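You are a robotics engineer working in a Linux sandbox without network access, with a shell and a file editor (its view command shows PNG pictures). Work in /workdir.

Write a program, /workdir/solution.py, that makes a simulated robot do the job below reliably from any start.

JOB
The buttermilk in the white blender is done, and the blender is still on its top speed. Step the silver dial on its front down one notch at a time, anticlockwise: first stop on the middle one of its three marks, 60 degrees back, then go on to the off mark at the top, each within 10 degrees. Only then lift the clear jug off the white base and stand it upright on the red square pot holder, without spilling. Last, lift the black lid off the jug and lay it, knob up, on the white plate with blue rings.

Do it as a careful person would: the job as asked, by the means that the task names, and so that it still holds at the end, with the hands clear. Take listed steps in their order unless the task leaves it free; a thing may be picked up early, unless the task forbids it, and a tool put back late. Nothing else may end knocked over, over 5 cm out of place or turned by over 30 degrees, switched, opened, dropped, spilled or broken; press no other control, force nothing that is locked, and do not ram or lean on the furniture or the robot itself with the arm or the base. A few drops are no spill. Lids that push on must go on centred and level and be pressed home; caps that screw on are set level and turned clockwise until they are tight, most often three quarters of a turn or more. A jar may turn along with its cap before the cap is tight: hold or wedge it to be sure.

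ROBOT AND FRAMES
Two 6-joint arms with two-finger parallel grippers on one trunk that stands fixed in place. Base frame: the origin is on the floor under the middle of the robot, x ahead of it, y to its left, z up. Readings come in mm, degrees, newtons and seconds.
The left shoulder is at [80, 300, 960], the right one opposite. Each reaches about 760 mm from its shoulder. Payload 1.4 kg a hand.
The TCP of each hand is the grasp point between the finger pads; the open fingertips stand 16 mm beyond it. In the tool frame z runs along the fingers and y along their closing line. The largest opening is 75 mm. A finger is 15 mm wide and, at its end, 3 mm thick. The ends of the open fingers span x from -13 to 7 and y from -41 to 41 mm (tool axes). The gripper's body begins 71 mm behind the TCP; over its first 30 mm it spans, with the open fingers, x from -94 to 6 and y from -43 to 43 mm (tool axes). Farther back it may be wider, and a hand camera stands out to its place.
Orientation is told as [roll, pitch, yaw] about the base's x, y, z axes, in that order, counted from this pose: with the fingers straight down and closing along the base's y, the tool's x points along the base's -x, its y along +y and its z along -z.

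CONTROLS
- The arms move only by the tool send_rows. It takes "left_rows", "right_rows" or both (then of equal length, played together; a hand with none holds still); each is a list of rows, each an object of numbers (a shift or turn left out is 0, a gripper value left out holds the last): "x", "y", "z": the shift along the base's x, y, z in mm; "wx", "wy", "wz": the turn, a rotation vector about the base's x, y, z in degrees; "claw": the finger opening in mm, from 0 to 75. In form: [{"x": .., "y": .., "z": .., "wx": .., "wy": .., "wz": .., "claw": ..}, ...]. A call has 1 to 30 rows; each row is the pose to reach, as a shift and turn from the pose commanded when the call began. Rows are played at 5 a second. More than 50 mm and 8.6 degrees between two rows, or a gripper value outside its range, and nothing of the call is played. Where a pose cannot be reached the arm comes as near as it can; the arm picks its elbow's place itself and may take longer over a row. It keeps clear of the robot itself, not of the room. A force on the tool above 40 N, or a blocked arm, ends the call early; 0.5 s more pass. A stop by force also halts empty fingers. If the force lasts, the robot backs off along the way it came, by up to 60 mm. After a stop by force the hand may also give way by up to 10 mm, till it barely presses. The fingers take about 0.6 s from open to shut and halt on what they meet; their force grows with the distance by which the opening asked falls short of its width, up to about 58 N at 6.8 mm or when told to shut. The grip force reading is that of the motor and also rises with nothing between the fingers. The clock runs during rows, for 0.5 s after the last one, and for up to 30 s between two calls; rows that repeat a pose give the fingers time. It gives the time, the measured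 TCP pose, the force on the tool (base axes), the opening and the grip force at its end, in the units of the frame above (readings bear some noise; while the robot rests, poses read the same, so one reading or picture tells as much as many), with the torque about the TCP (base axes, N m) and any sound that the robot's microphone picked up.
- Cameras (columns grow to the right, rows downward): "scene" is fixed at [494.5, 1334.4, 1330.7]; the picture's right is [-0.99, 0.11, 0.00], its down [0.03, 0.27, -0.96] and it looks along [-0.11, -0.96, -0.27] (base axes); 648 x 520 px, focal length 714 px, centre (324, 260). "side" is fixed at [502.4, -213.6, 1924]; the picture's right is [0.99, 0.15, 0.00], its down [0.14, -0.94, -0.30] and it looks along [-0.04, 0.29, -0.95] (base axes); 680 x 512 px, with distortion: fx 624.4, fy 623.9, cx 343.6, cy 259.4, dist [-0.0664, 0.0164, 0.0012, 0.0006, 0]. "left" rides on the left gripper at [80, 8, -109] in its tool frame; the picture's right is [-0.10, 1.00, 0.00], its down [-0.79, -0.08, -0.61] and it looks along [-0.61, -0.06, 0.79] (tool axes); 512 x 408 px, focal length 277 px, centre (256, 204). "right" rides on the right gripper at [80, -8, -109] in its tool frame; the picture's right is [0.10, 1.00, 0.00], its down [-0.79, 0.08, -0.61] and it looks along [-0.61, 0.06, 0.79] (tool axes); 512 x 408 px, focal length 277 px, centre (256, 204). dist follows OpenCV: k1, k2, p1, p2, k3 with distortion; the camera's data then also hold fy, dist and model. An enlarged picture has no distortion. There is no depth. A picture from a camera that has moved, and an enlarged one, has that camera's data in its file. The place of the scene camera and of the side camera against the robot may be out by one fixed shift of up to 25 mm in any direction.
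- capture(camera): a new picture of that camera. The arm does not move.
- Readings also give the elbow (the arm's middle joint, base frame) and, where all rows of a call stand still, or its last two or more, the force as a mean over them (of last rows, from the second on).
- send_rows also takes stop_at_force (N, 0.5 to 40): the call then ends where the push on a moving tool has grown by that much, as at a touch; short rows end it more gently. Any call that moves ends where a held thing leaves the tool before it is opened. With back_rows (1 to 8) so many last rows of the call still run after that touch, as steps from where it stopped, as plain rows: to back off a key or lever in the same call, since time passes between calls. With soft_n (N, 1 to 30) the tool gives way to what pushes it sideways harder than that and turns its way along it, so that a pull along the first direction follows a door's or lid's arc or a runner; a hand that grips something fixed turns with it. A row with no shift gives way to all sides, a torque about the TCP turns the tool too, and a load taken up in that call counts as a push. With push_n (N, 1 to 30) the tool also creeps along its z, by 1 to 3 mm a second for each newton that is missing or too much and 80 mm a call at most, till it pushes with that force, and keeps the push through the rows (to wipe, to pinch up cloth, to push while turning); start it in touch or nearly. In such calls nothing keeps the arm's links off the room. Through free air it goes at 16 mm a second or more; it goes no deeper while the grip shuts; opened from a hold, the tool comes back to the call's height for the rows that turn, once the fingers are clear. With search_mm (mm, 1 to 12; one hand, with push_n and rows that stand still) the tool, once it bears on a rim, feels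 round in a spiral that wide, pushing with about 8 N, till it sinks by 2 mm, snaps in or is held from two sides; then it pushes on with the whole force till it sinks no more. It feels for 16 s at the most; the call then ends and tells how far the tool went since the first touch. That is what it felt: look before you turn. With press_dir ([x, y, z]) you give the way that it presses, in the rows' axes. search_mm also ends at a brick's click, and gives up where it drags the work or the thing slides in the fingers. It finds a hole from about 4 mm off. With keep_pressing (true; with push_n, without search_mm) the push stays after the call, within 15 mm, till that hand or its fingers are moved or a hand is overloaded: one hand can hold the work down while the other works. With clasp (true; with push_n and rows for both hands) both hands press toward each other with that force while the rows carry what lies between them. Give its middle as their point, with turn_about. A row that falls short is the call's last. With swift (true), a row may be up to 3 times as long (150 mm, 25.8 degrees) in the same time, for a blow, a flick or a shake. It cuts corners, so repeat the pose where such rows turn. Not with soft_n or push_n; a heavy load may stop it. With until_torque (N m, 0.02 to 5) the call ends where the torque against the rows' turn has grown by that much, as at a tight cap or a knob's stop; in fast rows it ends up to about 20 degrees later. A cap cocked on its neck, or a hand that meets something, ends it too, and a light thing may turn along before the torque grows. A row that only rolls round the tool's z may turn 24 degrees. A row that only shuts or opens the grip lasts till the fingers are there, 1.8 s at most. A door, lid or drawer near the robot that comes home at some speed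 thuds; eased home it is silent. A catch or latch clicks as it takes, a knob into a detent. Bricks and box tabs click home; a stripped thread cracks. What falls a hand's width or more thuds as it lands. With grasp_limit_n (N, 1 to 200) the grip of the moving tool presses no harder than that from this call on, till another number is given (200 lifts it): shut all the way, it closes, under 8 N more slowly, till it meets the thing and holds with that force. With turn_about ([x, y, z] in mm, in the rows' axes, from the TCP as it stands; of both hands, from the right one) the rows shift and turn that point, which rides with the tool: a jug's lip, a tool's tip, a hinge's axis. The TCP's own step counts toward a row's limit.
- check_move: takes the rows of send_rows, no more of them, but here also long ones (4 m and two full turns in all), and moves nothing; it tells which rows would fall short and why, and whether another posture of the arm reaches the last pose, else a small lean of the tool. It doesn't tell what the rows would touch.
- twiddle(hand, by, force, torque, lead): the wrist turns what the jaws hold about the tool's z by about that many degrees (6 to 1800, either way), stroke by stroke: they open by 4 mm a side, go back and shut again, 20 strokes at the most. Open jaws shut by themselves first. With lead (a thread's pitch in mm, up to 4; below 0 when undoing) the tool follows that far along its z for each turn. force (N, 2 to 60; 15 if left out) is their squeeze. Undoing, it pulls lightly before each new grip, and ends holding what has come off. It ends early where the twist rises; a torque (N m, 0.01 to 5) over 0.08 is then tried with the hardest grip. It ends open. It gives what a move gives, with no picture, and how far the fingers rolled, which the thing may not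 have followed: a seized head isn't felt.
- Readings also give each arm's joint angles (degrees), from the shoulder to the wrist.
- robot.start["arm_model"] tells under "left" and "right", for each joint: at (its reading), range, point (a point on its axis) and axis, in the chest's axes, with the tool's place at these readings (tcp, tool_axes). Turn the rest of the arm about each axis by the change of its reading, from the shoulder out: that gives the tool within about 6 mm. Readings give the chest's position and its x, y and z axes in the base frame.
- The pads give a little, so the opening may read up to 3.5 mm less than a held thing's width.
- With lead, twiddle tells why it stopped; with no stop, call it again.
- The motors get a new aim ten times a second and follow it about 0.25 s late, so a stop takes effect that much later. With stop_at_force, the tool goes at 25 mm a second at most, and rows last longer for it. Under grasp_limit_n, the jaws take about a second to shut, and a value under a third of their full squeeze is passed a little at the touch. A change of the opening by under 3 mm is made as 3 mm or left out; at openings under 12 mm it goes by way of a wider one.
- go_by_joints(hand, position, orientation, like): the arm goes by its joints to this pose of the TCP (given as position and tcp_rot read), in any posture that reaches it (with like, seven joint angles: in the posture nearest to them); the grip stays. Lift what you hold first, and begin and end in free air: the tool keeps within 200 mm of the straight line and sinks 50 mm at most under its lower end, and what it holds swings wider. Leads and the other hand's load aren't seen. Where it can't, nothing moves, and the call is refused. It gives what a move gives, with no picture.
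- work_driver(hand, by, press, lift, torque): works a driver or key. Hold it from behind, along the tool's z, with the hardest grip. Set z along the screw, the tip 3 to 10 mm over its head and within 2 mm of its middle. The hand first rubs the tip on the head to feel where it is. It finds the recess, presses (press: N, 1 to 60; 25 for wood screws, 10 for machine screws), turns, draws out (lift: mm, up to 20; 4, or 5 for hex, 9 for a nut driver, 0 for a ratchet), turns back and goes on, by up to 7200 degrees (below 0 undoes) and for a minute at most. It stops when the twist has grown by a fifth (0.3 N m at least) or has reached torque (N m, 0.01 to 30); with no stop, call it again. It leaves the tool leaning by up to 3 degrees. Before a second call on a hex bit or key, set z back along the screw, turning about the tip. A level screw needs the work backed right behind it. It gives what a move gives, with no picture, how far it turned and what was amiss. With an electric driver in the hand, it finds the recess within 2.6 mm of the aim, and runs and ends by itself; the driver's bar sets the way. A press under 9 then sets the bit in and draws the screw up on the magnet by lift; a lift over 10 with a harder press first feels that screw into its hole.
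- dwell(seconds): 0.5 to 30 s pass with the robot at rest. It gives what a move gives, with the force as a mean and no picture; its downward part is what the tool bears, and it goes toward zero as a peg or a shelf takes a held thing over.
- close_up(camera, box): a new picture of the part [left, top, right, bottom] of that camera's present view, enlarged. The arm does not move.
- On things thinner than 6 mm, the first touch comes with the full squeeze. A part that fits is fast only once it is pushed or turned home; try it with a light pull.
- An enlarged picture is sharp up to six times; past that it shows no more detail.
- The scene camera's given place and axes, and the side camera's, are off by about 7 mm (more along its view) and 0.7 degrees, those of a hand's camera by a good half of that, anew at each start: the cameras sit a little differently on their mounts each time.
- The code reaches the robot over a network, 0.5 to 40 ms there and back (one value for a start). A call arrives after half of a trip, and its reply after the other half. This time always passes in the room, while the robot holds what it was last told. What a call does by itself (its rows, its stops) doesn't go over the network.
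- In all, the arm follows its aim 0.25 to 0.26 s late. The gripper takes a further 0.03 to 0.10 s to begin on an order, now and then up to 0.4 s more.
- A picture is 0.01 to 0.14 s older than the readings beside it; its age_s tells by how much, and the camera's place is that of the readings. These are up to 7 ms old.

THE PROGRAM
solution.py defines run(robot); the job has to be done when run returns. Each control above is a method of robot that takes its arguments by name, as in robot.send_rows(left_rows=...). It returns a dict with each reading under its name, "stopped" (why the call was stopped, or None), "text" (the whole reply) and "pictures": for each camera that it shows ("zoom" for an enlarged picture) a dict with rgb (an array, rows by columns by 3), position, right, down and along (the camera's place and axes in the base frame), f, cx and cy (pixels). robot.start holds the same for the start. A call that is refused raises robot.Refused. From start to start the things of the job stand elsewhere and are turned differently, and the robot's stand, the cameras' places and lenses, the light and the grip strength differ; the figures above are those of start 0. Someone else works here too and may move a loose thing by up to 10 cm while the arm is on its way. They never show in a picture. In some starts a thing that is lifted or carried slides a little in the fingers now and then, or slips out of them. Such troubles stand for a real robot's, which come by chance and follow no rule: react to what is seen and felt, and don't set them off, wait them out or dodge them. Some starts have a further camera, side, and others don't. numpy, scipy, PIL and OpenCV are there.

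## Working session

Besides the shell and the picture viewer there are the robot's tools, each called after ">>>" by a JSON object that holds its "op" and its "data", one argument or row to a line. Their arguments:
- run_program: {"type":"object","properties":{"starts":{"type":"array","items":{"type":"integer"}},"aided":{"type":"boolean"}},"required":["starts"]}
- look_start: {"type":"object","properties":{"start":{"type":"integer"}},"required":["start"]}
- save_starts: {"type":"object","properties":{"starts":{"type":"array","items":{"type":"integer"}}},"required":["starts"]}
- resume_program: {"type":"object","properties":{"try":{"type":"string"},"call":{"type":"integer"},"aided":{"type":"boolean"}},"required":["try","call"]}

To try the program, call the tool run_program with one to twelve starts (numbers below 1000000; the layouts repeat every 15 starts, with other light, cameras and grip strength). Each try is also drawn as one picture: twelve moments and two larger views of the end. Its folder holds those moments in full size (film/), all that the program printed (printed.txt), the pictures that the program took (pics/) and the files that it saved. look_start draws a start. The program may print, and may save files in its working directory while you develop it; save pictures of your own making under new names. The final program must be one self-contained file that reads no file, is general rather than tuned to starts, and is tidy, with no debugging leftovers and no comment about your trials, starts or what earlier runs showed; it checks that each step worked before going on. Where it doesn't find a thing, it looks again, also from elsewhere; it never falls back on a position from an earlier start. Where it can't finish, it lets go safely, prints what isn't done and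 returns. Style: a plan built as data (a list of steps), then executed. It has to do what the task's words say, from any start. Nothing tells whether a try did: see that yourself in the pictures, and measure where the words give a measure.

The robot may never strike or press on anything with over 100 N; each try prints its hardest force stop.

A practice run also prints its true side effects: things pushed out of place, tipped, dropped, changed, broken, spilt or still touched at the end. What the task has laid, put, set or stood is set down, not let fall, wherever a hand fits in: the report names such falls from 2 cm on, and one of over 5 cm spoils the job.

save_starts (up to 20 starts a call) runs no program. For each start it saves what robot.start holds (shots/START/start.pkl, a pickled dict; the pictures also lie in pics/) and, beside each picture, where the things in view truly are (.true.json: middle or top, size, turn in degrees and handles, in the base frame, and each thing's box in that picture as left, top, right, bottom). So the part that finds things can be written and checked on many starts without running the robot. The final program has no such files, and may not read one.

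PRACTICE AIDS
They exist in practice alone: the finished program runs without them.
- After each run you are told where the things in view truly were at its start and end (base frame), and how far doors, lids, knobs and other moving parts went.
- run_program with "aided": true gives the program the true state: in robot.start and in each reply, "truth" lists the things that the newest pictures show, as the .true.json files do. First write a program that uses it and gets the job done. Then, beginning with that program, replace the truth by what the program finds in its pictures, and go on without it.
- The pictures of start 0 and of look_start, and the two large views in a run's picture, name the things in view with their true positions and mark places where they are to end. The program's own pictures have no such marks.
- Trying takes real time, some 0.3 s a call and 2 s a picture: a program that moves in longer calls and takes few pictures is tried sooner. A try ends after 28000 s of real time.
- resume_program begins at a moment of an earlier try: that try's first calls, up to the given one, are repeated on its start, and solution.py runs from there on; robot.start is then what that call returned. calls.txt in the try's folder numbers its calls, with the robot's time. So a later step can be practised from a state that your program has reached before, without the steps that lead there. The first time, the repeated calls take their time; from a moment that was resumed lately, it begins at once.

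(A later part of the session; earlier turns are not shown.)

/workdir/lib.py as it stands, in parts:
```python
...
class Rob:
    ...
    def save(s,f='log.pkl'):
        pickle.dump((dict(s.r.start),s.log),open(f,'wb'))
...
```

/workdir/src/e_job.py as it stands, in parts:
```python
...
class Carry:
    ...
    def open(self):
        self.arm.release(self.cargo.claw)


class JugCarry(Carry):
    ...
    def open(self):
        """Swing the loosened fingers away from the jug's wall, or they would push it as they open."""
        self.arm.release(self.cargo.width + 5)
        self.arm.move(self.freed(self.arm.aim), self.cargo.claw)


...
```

View /workdir/v/a.png

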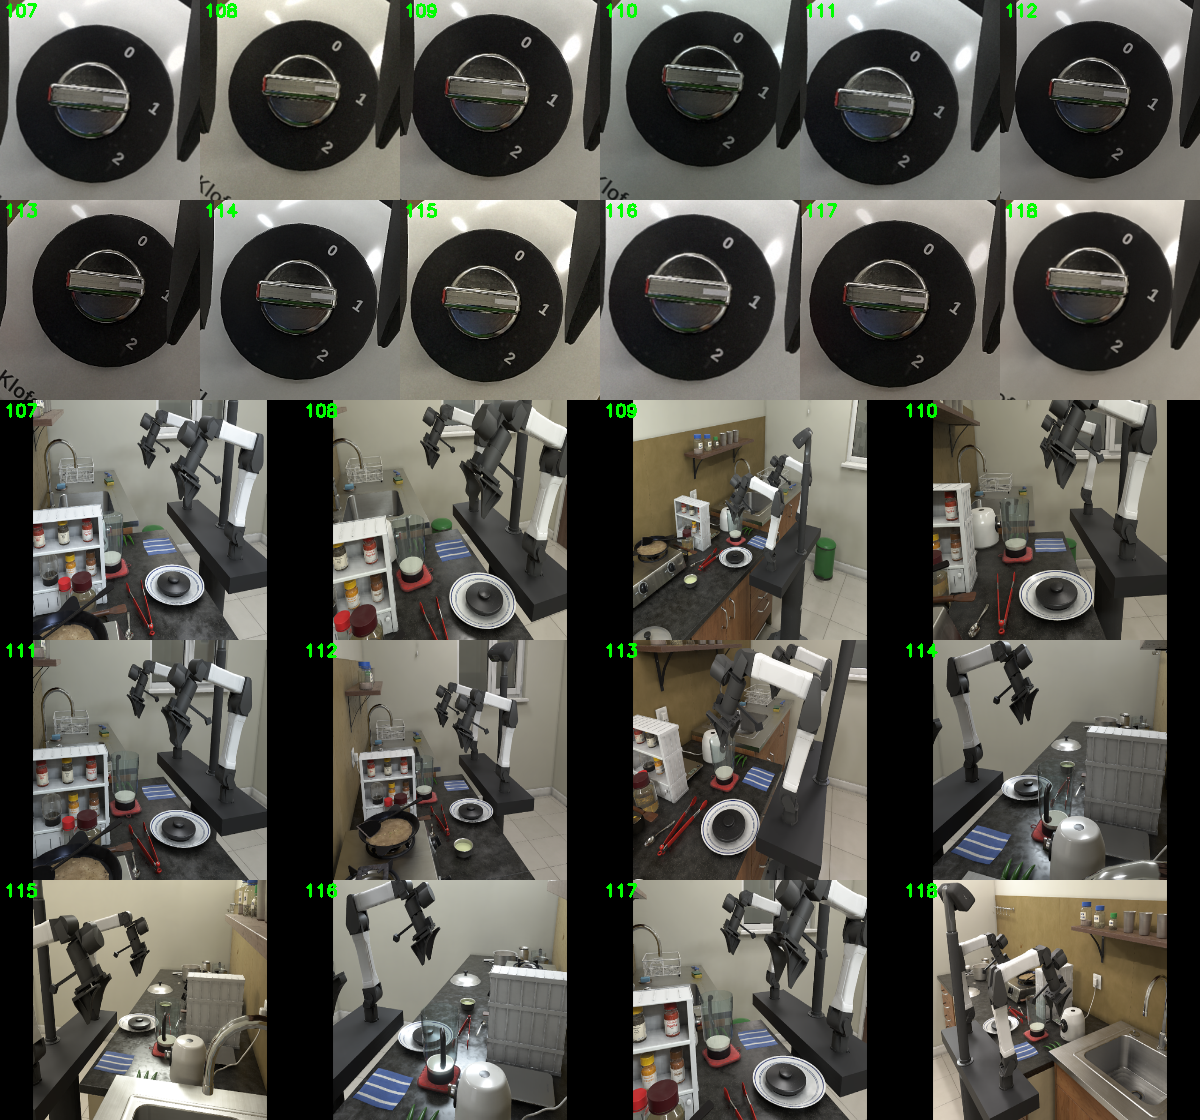

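>>> {"op": "run_program", "data": {
  "starts": [119,120,121]
}}

```text
start 119: the program ran to its end; ended at 201 s after 187 calls; force stops 0; side effects: none; picture: runs/055_start119/film.png
truly, at the start (base frame, mm): mixer grinder speed dial middle [577.0, -10.0, 885.0], turned to 120.0 degrees (shut 0.0, open 120.0); blender jug middle [670.0, -35.0, 1053.0], turned -90.0 degrees; pot holder middle [472.0, 119.0, 806.0], turned -90.0 degrees; blender lid middle [670.0, -10.0, 1162.0], turned -90.0 degrees; dinner plate middle [319.0, 387.0, 812.0], turned 94.0 degrees; tongs middle [515.0, 475.0, 815.0], turned -87.0 degrees; chilli middle [450.0, -50.0, 810.0], turned -80.0 degrees; chilli middle [485.0, -50.0, 810.0], turned -88.0 degrees; chilli middle [520.0, -50.0, 810.0], turned -96.0 degrees; dish cloth middle [303.0, 47.0, 801.0], its own corners [[224.0, 132.0, 801.0], [219.0, -27.0, 801.0], [378.0, -34.0, 801.0], [383.0, 125.0, 801.0]], 100% lying open; top right drawers drawer middle [441.0, 100.0, 688.0], slid to 0.0 (shut 0.0, open 475.0); oil spoon middle [565.0, 550.0, 807.0], turned 82.0 degrees; kitchen scale tare button middle [694.0, 140.0, 819.0], slid to -0.0 (shut 0.0, open 2.0); turmeric jar middle [765.0, 355.0, 923.0], turned 180.0 degrees; oil jar middle [722.0, 487.0, 874.0], turned -72.0 degrees; lid middle [722.0, 487.0, 940.0], turned -72.0 degrees
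truly, at the end (base frame, mm): mixer grinder speed dial middle [577.0, -10.0, 885.0], turned to 0.3 degrees (shut 0.0, open 120.0); blender jug middle [481.0, 104.0, 913.0], turned -72.0 degrees; pot holder middle [481.0, 126.0, 806.0], turned -90.0 degrees; blender lid middle [331.0, 393.0, 823.0], turned -32.0 degrees; dinner plate middle [319.0, 387.0, 812.0], turned 94.0 degrees; tongs middle [515.0, 475.0, 815.0], turned -87.0 degrees; chilli middle [450.0, -50.0, 810.0], turned -80.0 degrees; dish cloth middle [303.0, 47.0, 801.0], its own corners [[224.0, 132.0, 801.0], [219.0, -27.0, 801.0], [378.0, -34.0, 801.0], [383.0, 125.0, 801.0]], 100% lying open; chilli middle [485.0, -50.0, 810.0], turned -88.0 degrees; chilli middle [520.0, -50.0, 810.0], turned -96.0 degrees; lid middle [780.0, 355.0, 1079.0], turned -180.0 degrees
truly, parts that move: mixer grinder speed dial turns from 0 (shut) to 120 (open) degrees: 120 at the start, 0.3 to 120 on the way, 0.3 at the end; top right drawers drawer slides from 0 (shut) to 475 (open) mm: 0 at the start, 0 to 0 on the way, 0 at the end; kitchen scale tare button slides from 0 (shut) to 2 (open) mm: -0 at the start, -0 to -0 on the way, -0 at the end; second right drawers drawer slides from 0 (shut) to 475 (open) mm: 0 at the start, 0 to 0 on the way, 0 at the end; mixer grinder drive turns from 0 (shut) to 180 (open) degrees: 126507 at the start, 126507 to 126507 on the way, 126507 at the end; right pot cupboard door turns from 0 (shut) to 108 (open) degrees: 0 at the start, 0 to 0 on the way, 0 at the end
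Done.

start 120: the program ran to its end; ended at 203 s after 190 calls; force stops 0; side effects: none; picture: runs/055_start120/film.png
truly, at the start (base frame, mm): mixer grinder speed dial middle [577.0, -60.0, 885.0], turned to 120.0 degrees (shut 0.0, open 120.0); blender jug middle [670.0, -85.0, 1053.0], turned -90.0 degrees; pot holder middle [480.0, 100.0, 806.0], turned -90.0 degrees; blender lid middle [670.0, -60.0, 1162.0], turned -90.0 degrees; dinner plate middle [320.0, 349.0, 812.0], turned -87.0 degrees; tongs middle [515.0, 425.0, 815.0], turned -87.0 degrees; chilli middle [450.0, -100.0, 810.0], turned -80.0 degrees; chilli middle [485.0, -100.0, 810.0], turned -88.0 degrees; chilli middle [520.0, -100.0, 810.0], turned -96.0 degrees; oil spoon middle [565.0, 500.0, 807.0], turned 82.0 degrees; top right drawers drawer middle [441.0, 50.0, 688.0], slid to 0.0 (shut 0.0, open 475.0); dish cloth middle [303.0, -3.0, 801.0], its own corners [[224.0, 82.0, 801.0], [219.0, -77.0, 801.0], [378.0, -84.0, 801.0], [383.0, 75.0, 801.0]], 100% lying open; oil jar middle [722.0, 437.0, 874.0], turned -72.0 degrees; lid middle [722.0, 437.0, 940.0], turned -72.0 degrees; wooden spatula middle [687.0, 506.0, 869.0], turned -178.0 degrees; mixer grinder middle [670.0, -60.0, 875.0], turned -90.0 degrees
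truly, at the end (base frame, mm): mixer grinder speed dial middle [577.0, -60.0, 885.0], turned to 0.0 degrees (shut 0.0, open 120.0); blender jug middle [488.0, 82.0, 913.0], turned -70.0 degrees; pot holder middle [487.0, 106.0, 806.0], turned -89.0 degrees; blender lid middle [323.0, 350.0, 822.0], turned -50.0 degrees; dinner plate middle [320.0, 349.0, 812.0], turned -87.0 degrees; tongs middle [515.0, 425.0, 815.0], turned -87.0 degrees; chilli middle [450.0, -100.0, 810.0], turned -80.0 degrees; chilli middle [485.0, -100.0, 810.0], turned -88.0 degrees; chilli middle [520.0, -100.0, 810.0], turned -96.0 degrees; oil spoon middle [565.0, 500.0, 807.0], turned 82.0 degrees; lid middle [722.0, 437.0, 940.0], turned -72.0 degrees; dish cloth middle [303.0, -3.0, 801.0], its own corners [[224.0, 82.0, 801.0], [219.0, -77.0, 801.0], [378.0, -84.0, 801.0], [383.0, 75.0, 801.0]], 100% lying open; mixer grinder drive middle [670.0, -60.0, 946.0], turned to 121949.5 degrees (shut 0.0, open 180.0)
truly, parts that move: mixer grinder speed dial turns from 0 (shut) to 120 (open) degrees: 120 at the start, 0 to 120 on the way, 0 at the end; top right drawers drawer slides from 0 (shut) to 475 (open) mm: 0 at the start, 0 to 0 on the way, 0 at the end; kitchen scale tare button slides from 0 (shut) to 2 (open) mm: -0 at the start, -0 to -0 on the way, -0 at the end; mixer grinder drive turns from 0 (shut) to 180 (open) degrees: 121950 at the start, 121950 to 121950 on the way, 121950 at the end; right pot cupboard door turns from 0 (shut) to 108 (open) degrees: 0 at the start, 0 to 0 on the way, 0 at the end
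Done.

start 121: the program ran to its end; ended at 201 s after 189 calls; force stops 0; side effects: none; picture: runs/055_start121/film.png
truly, at the start (base frame, mm): mixer grinder speed dial middle [627.0, -10.0, 885.0], turned to 120.0 degrees (shut 0.0, open 120.0); blender jug middle [720.0, -35.0, 1053.0], turned -90.0 degrees; pot holder middle [530.0, 150.0, 806.0], turned -90.0 degrees; blender lid middle [720.0, -10.0, 1162.0], turned -90.0 degrees; dinner plate middle [357.0, 383.0, 812.0], turned 6.0 degrees; tongs middle [565.0, 475.0, 815.0], turned -87.0 degrees; dish cloth middle [353.0, 47.0, 801.0], its own corners [[274.0, 132.0, 801.0], [269.0, -27.0, 801.0], [428.0, -34.0, 801.0], [433.0, 125.0, 801.0]], 100% lying open; chilli middle [500.0, -50.0, 810.0], turned -80.0 degrees; chilli middle [535.0, -50.0, 810.0], turned -88.0 degrees; top right drawers drawer middle [491.0, 100.0, 688.0], slid to 0.0 (shut 0.0, open 475.0); chilli middle [570.0, -50.0, 810.0], turned -96.0 degrees; cinnamon jar middle [735.0, 355.0, 923.0], turned 180.0 degrees; lid middle [735.0, 355.0, 957.0], turned 180.0 degrees; oil spoon middle [615.0, 550.0, 807.0], turned 82.0 degrees; paprika jar middle [740.0, 355.0, 1045.0], turned 180.0 degrees; kitchen scale tare button middle [744.0, 140.0, 819.0], slid to -0.0 (shut 0.0, open 2.0)
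truly, at the end (base frame, mm): mixer grinder speed dial middle [627.0, -10.0, 885.0], turned to 0.0 degrees (shut 0.0, open 120.0); blender jug middle [530.0, 129.0, 913.0], turned -63.0 degrees; pot holder middle [531.0, 151.0, 806.0], turned -90.0 degrees; blender lid middle [357.0, 383.0, 822.0], turned -27.0 degrees; dinner plate middle [357.0, 383.0, 812.0], turned 6.0 degrees; lid middle [740.0, 355.0, 1079.0], turned 180.0 degrees; tongs middle [565.0, 475.0, 815.0], turned -87.0 degrees; dish cloth middle [353.0, 47.0, 801.0], its own corners [[274.0, 132.0, 801.0], [269.0, -27.0, 801.0], [428.0, -34.0, 801.0], [433.0, 125.0, 801.0]], 100% lying open; paprika jar middle [740.0, 355.0, 1045.0], turned 180.0 degrees; chilli middle [500.0, -50.0, 810.0], turned -80.0 degrees; lid middle [735.0, 355.0, 957.0], turned 180.0 degrees; chilli middle [535.0, -50.0, 810.0], turned -88.0 degrees; cinnamon jar middle [735.0, 355.0, 923.0], turned 180.0 degrees
truly, parts that move: mixer grinder speed dial turns from 0 (shut) to 120 (open) degrees: 120 at the start, 0 to 120 on the way, 0 at the end; top right drawers drawer slides from 0 (shut) to 475 (open) mm: 0 at the start, 0 to 0 on the way, 0 at the end; kitchen scale tare button slides from 0 (shut) to 2 (open) mm: -0 at the start, -0 to -0 on the way, -0 at the end; mixer grinder drive turns from 0 (shut) to 180 (open) degrees: 128715 at the start, 128715 to 128715 on the way, 128715 at the end
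Done.
```

```bash
cd /workdir && md5sum solution.py final_1.py && python3 -m py_compile solution.py && wc -l solution.py && ls runs | tail -20 && for d in runs/055_start*; do echo $d; ls $d; done
```

```text
e6925ff32700cbd0918e5cad095fb9c9  solution.py
e6925ff32700cbd0918e5cad095fb9c9  final_1.py
1184 solution.py
053_start95
053_start96
053_start97
053_start98
053_start99
054_start107
054_start108
054_start109
054_start110
054_start111
054_start112
054_start113
054_start114
054_start115
054_start116
054_start117
054_start118
055_start119
055_start120
055_start121
runs/055_start119
calls.txt
film
film.png
pics
printed.txt
solution.py
runs/055_start120
calls.txt
film
film.png
pics
printed.txt
solution.py
runs/055_start121
calls.txt
film
film.png
pics
printed.txt
solution.py
```

View /workdir/runs/055_start119/film.png

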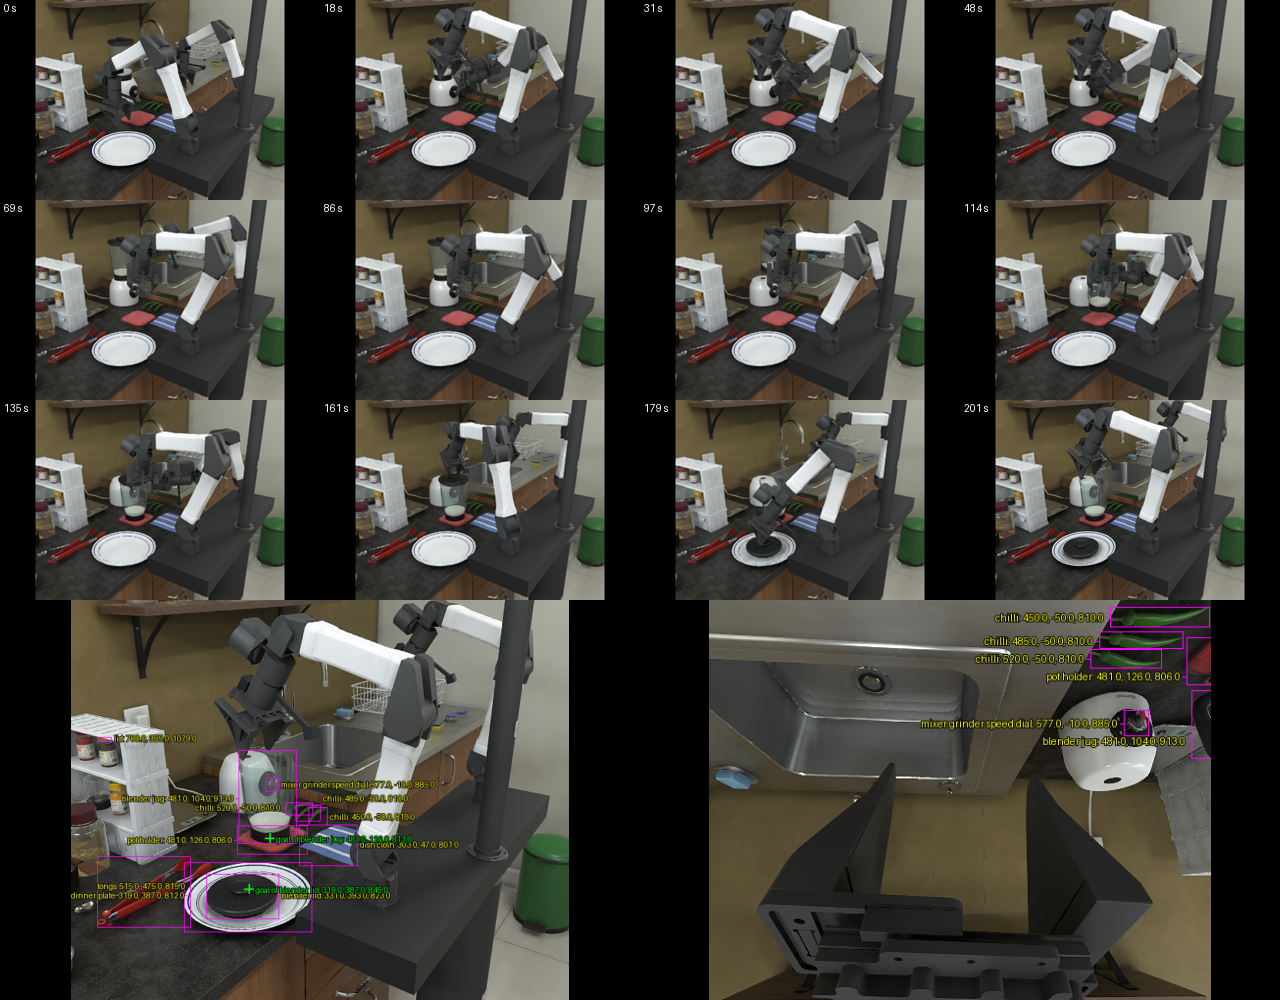

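View /workdir/runs/055_start120/film.png

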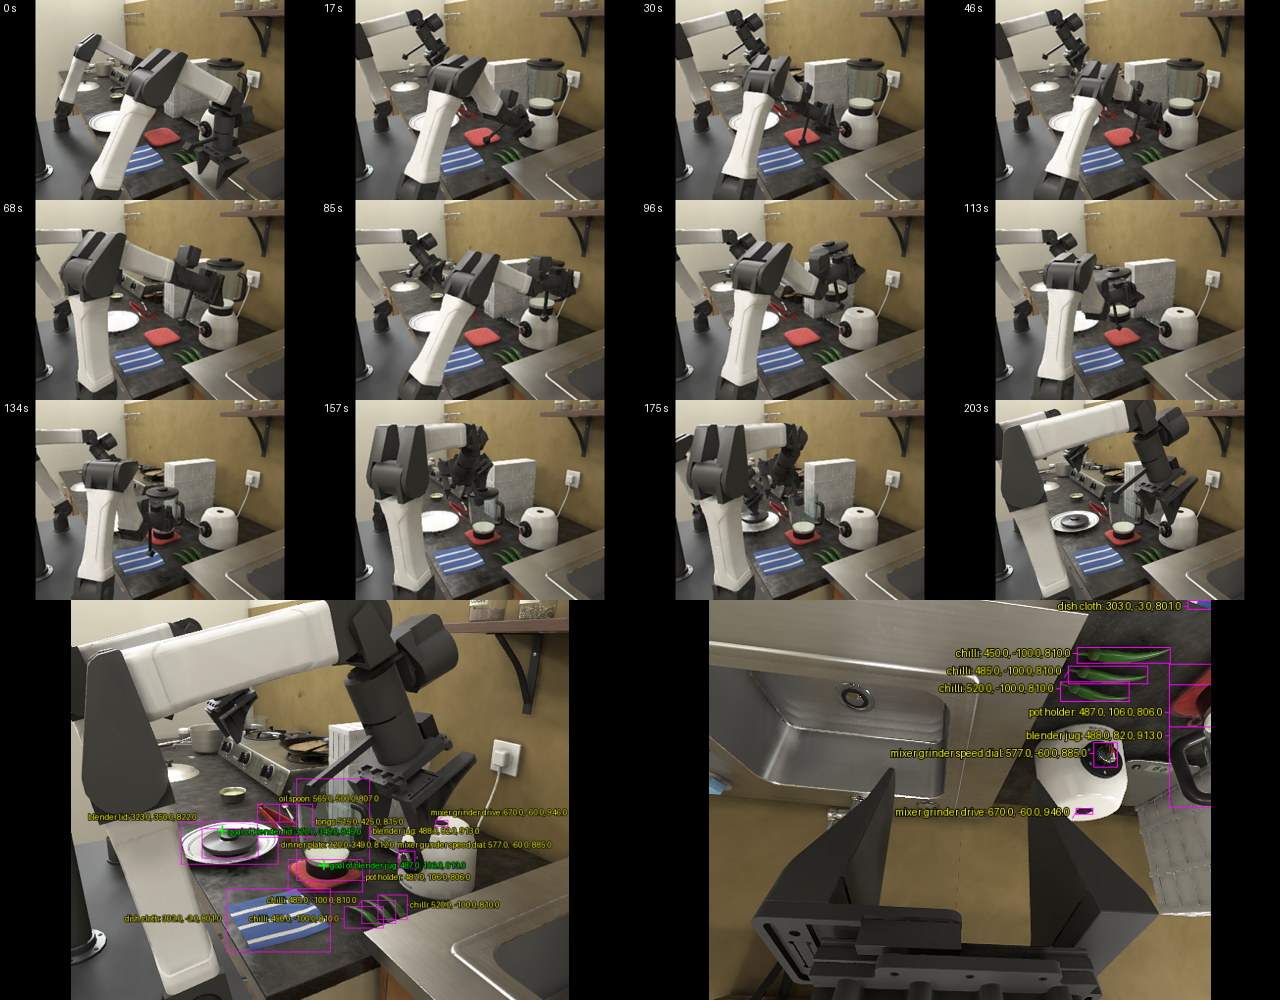

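View /workdir/runs/055_start121/film.png

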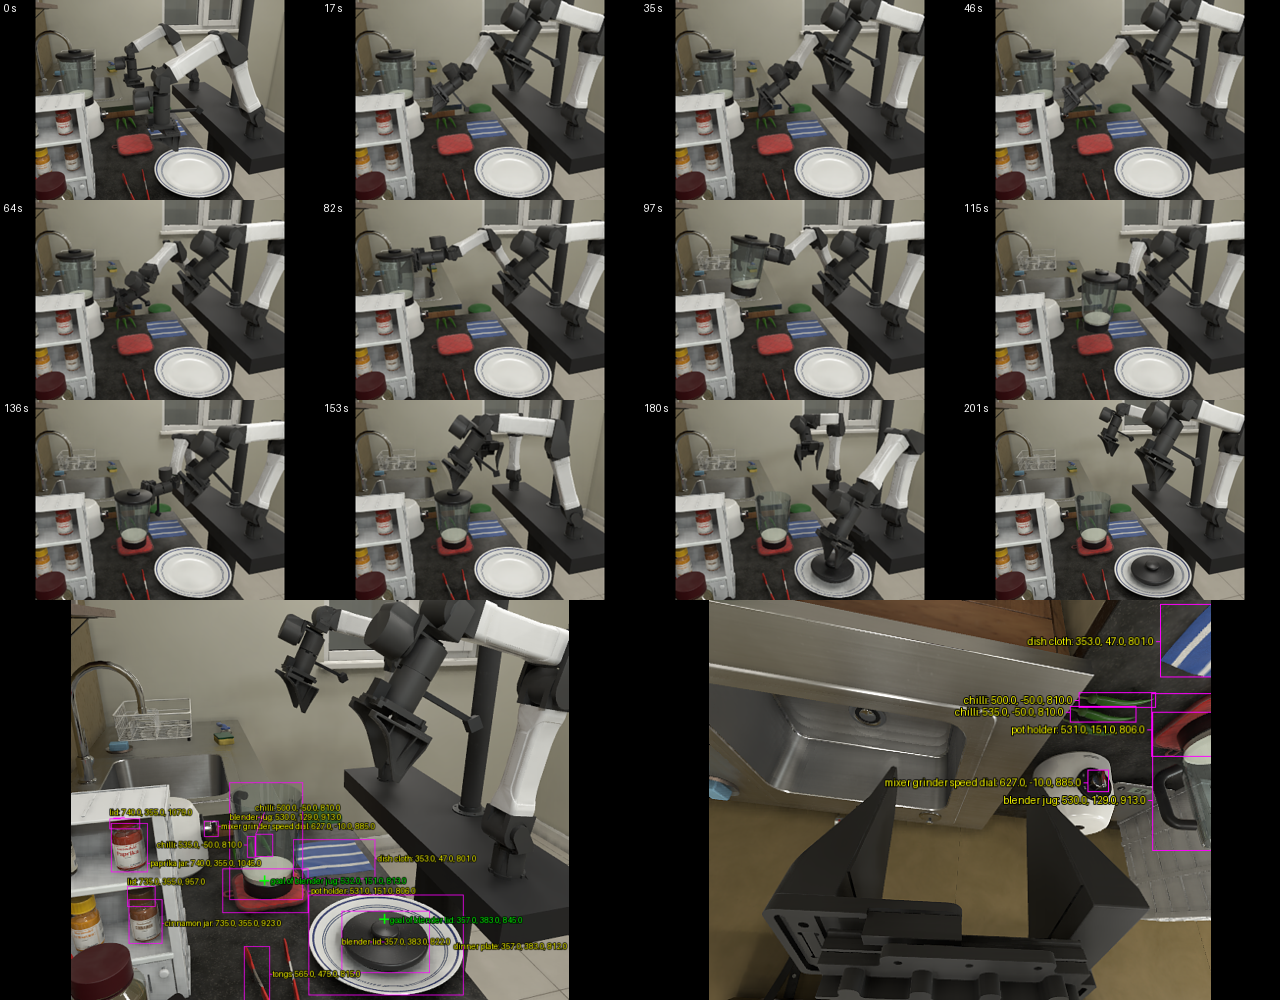

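```bash
cd /workdir && for d in runs/055_start*; do echo "== $d"; md5sum $d/solution.py; cat $d/printed.txt; ls $d/pics | grep -v json | tr '\n' ' '; echo; done
```

```text
== runs/055_start119
e6925ff32700cbd0918e5cad095fb9c9  runs/055_start119/solution.py
Done.
000_left.png 000_right.png 000_scene.png 000_side.png 003_left.png 004_right.png 008_right.png 010_zoom.png 017_zoom.png 032_zoom.png 034_zoom.png 039_zoom.png 054_zoom.png 057_left.png 061_zoom.png 062_left.png 065_right.png 073_right.png 080_right.png 097_right.png 110_zoom.png 118_right.png 119_zoom.png 125_right.png 126_zoom.png 138_right.png 139_zoom.png 148_zoom.png 152_right.png 156_zoom.png 158_left.png 162_left.png 169_left.png 183_zoom.png 187_zoom.png 190_zoom.png 206_zoom.png 213_zoom.png 
== runs/055_start120
e6925ff32700cbd0918e5cad095fb9c9  runs/055_start120/solution.py
Done.
000_left.png 000_right.png 000_scene.png 000_side.png 003_left.png 004_right.png 008_right.png 011_zoom.png 014_zoom.png 029_zoom.png 031_zoom.png 037_zoom.png 052_zoom.png 055_left.png 059_zoom.png 060_left.png 063_right.png 071_right.png 075_right.png 095_right.png 109_zoom.png 118_right.png 119_zoom.png 125_right.png 126_zoom.png 139_right.png 140_zoom.png 148_zoom.png 153_right.png 156_zoom.png 158_left.png 166_left.png 172_left.png 187_zoom.png 190_zoom.png 194_zoom.png 210_zoom.png 217_zoom.png 
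== runs/055_start121
e6925ff32700cbd0918e5cad095fb9c9  runs/055_start121/solution.py
Done.
000_left.png 000_right.png 000_scene.png 000_side.png 003_left.png 004_right.png 008_right.png 011_zoom.png 016_zoom.png 031_zoom.png 033_zoom.png 041_zoom.png 056_zoom.png 060_left.png 064_zoom.png 065_left.png 068_right.png 077_right.png 081_right.png 100_right.png 114_zoom.png 122_right.png 123_zoom.png 128_right.png 129_zoom.png 142_right.png 143_zoom.png 152_zoom.png 156_right.png 160_zoom.png 162_left.png 166_left.png 172_left.png 186_zoom.png 190_zoom.png 193_zoom.png 209_zoom.png 216_zoom.png 
```

```bash
cd /workdir && python3 - <<'E'
from PIL import Image, ImageDraw
sets={119:['010','017','032','034','039','054'],120:['011','014','029','031','037','052'],121:['011','016','031','033','041','056']}
W=260
im=Image.new('RGB',(W*6,W*3))
for r,(s,l) in enumerate(sets.items()):
    for c,n in enumerate(l):
        p=Image.open(f'runs/055_start{s}/pics/{n}_zoom.png').convert('RGB')
        p.thumbnail((W,W))
        ImageDraw.Draw(p).text((3,3),f'{s} {n}',fill=(255,255,0))
        im.paste(p,(c*W,r*W))
im.save('dial_check_119_121.png')
E
```

```text
(no output)
```

View /workdir/dial_check_119_121.png

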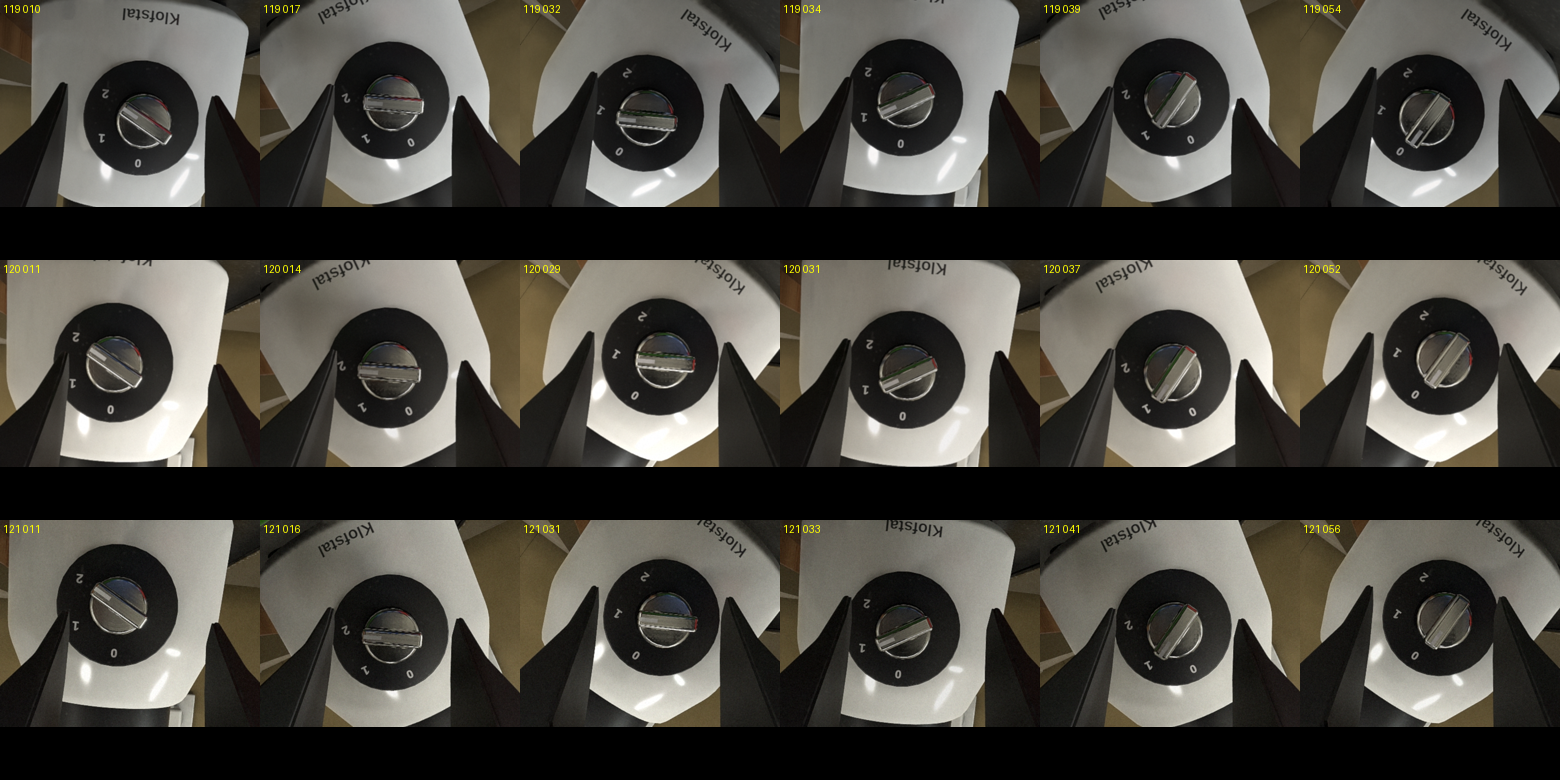

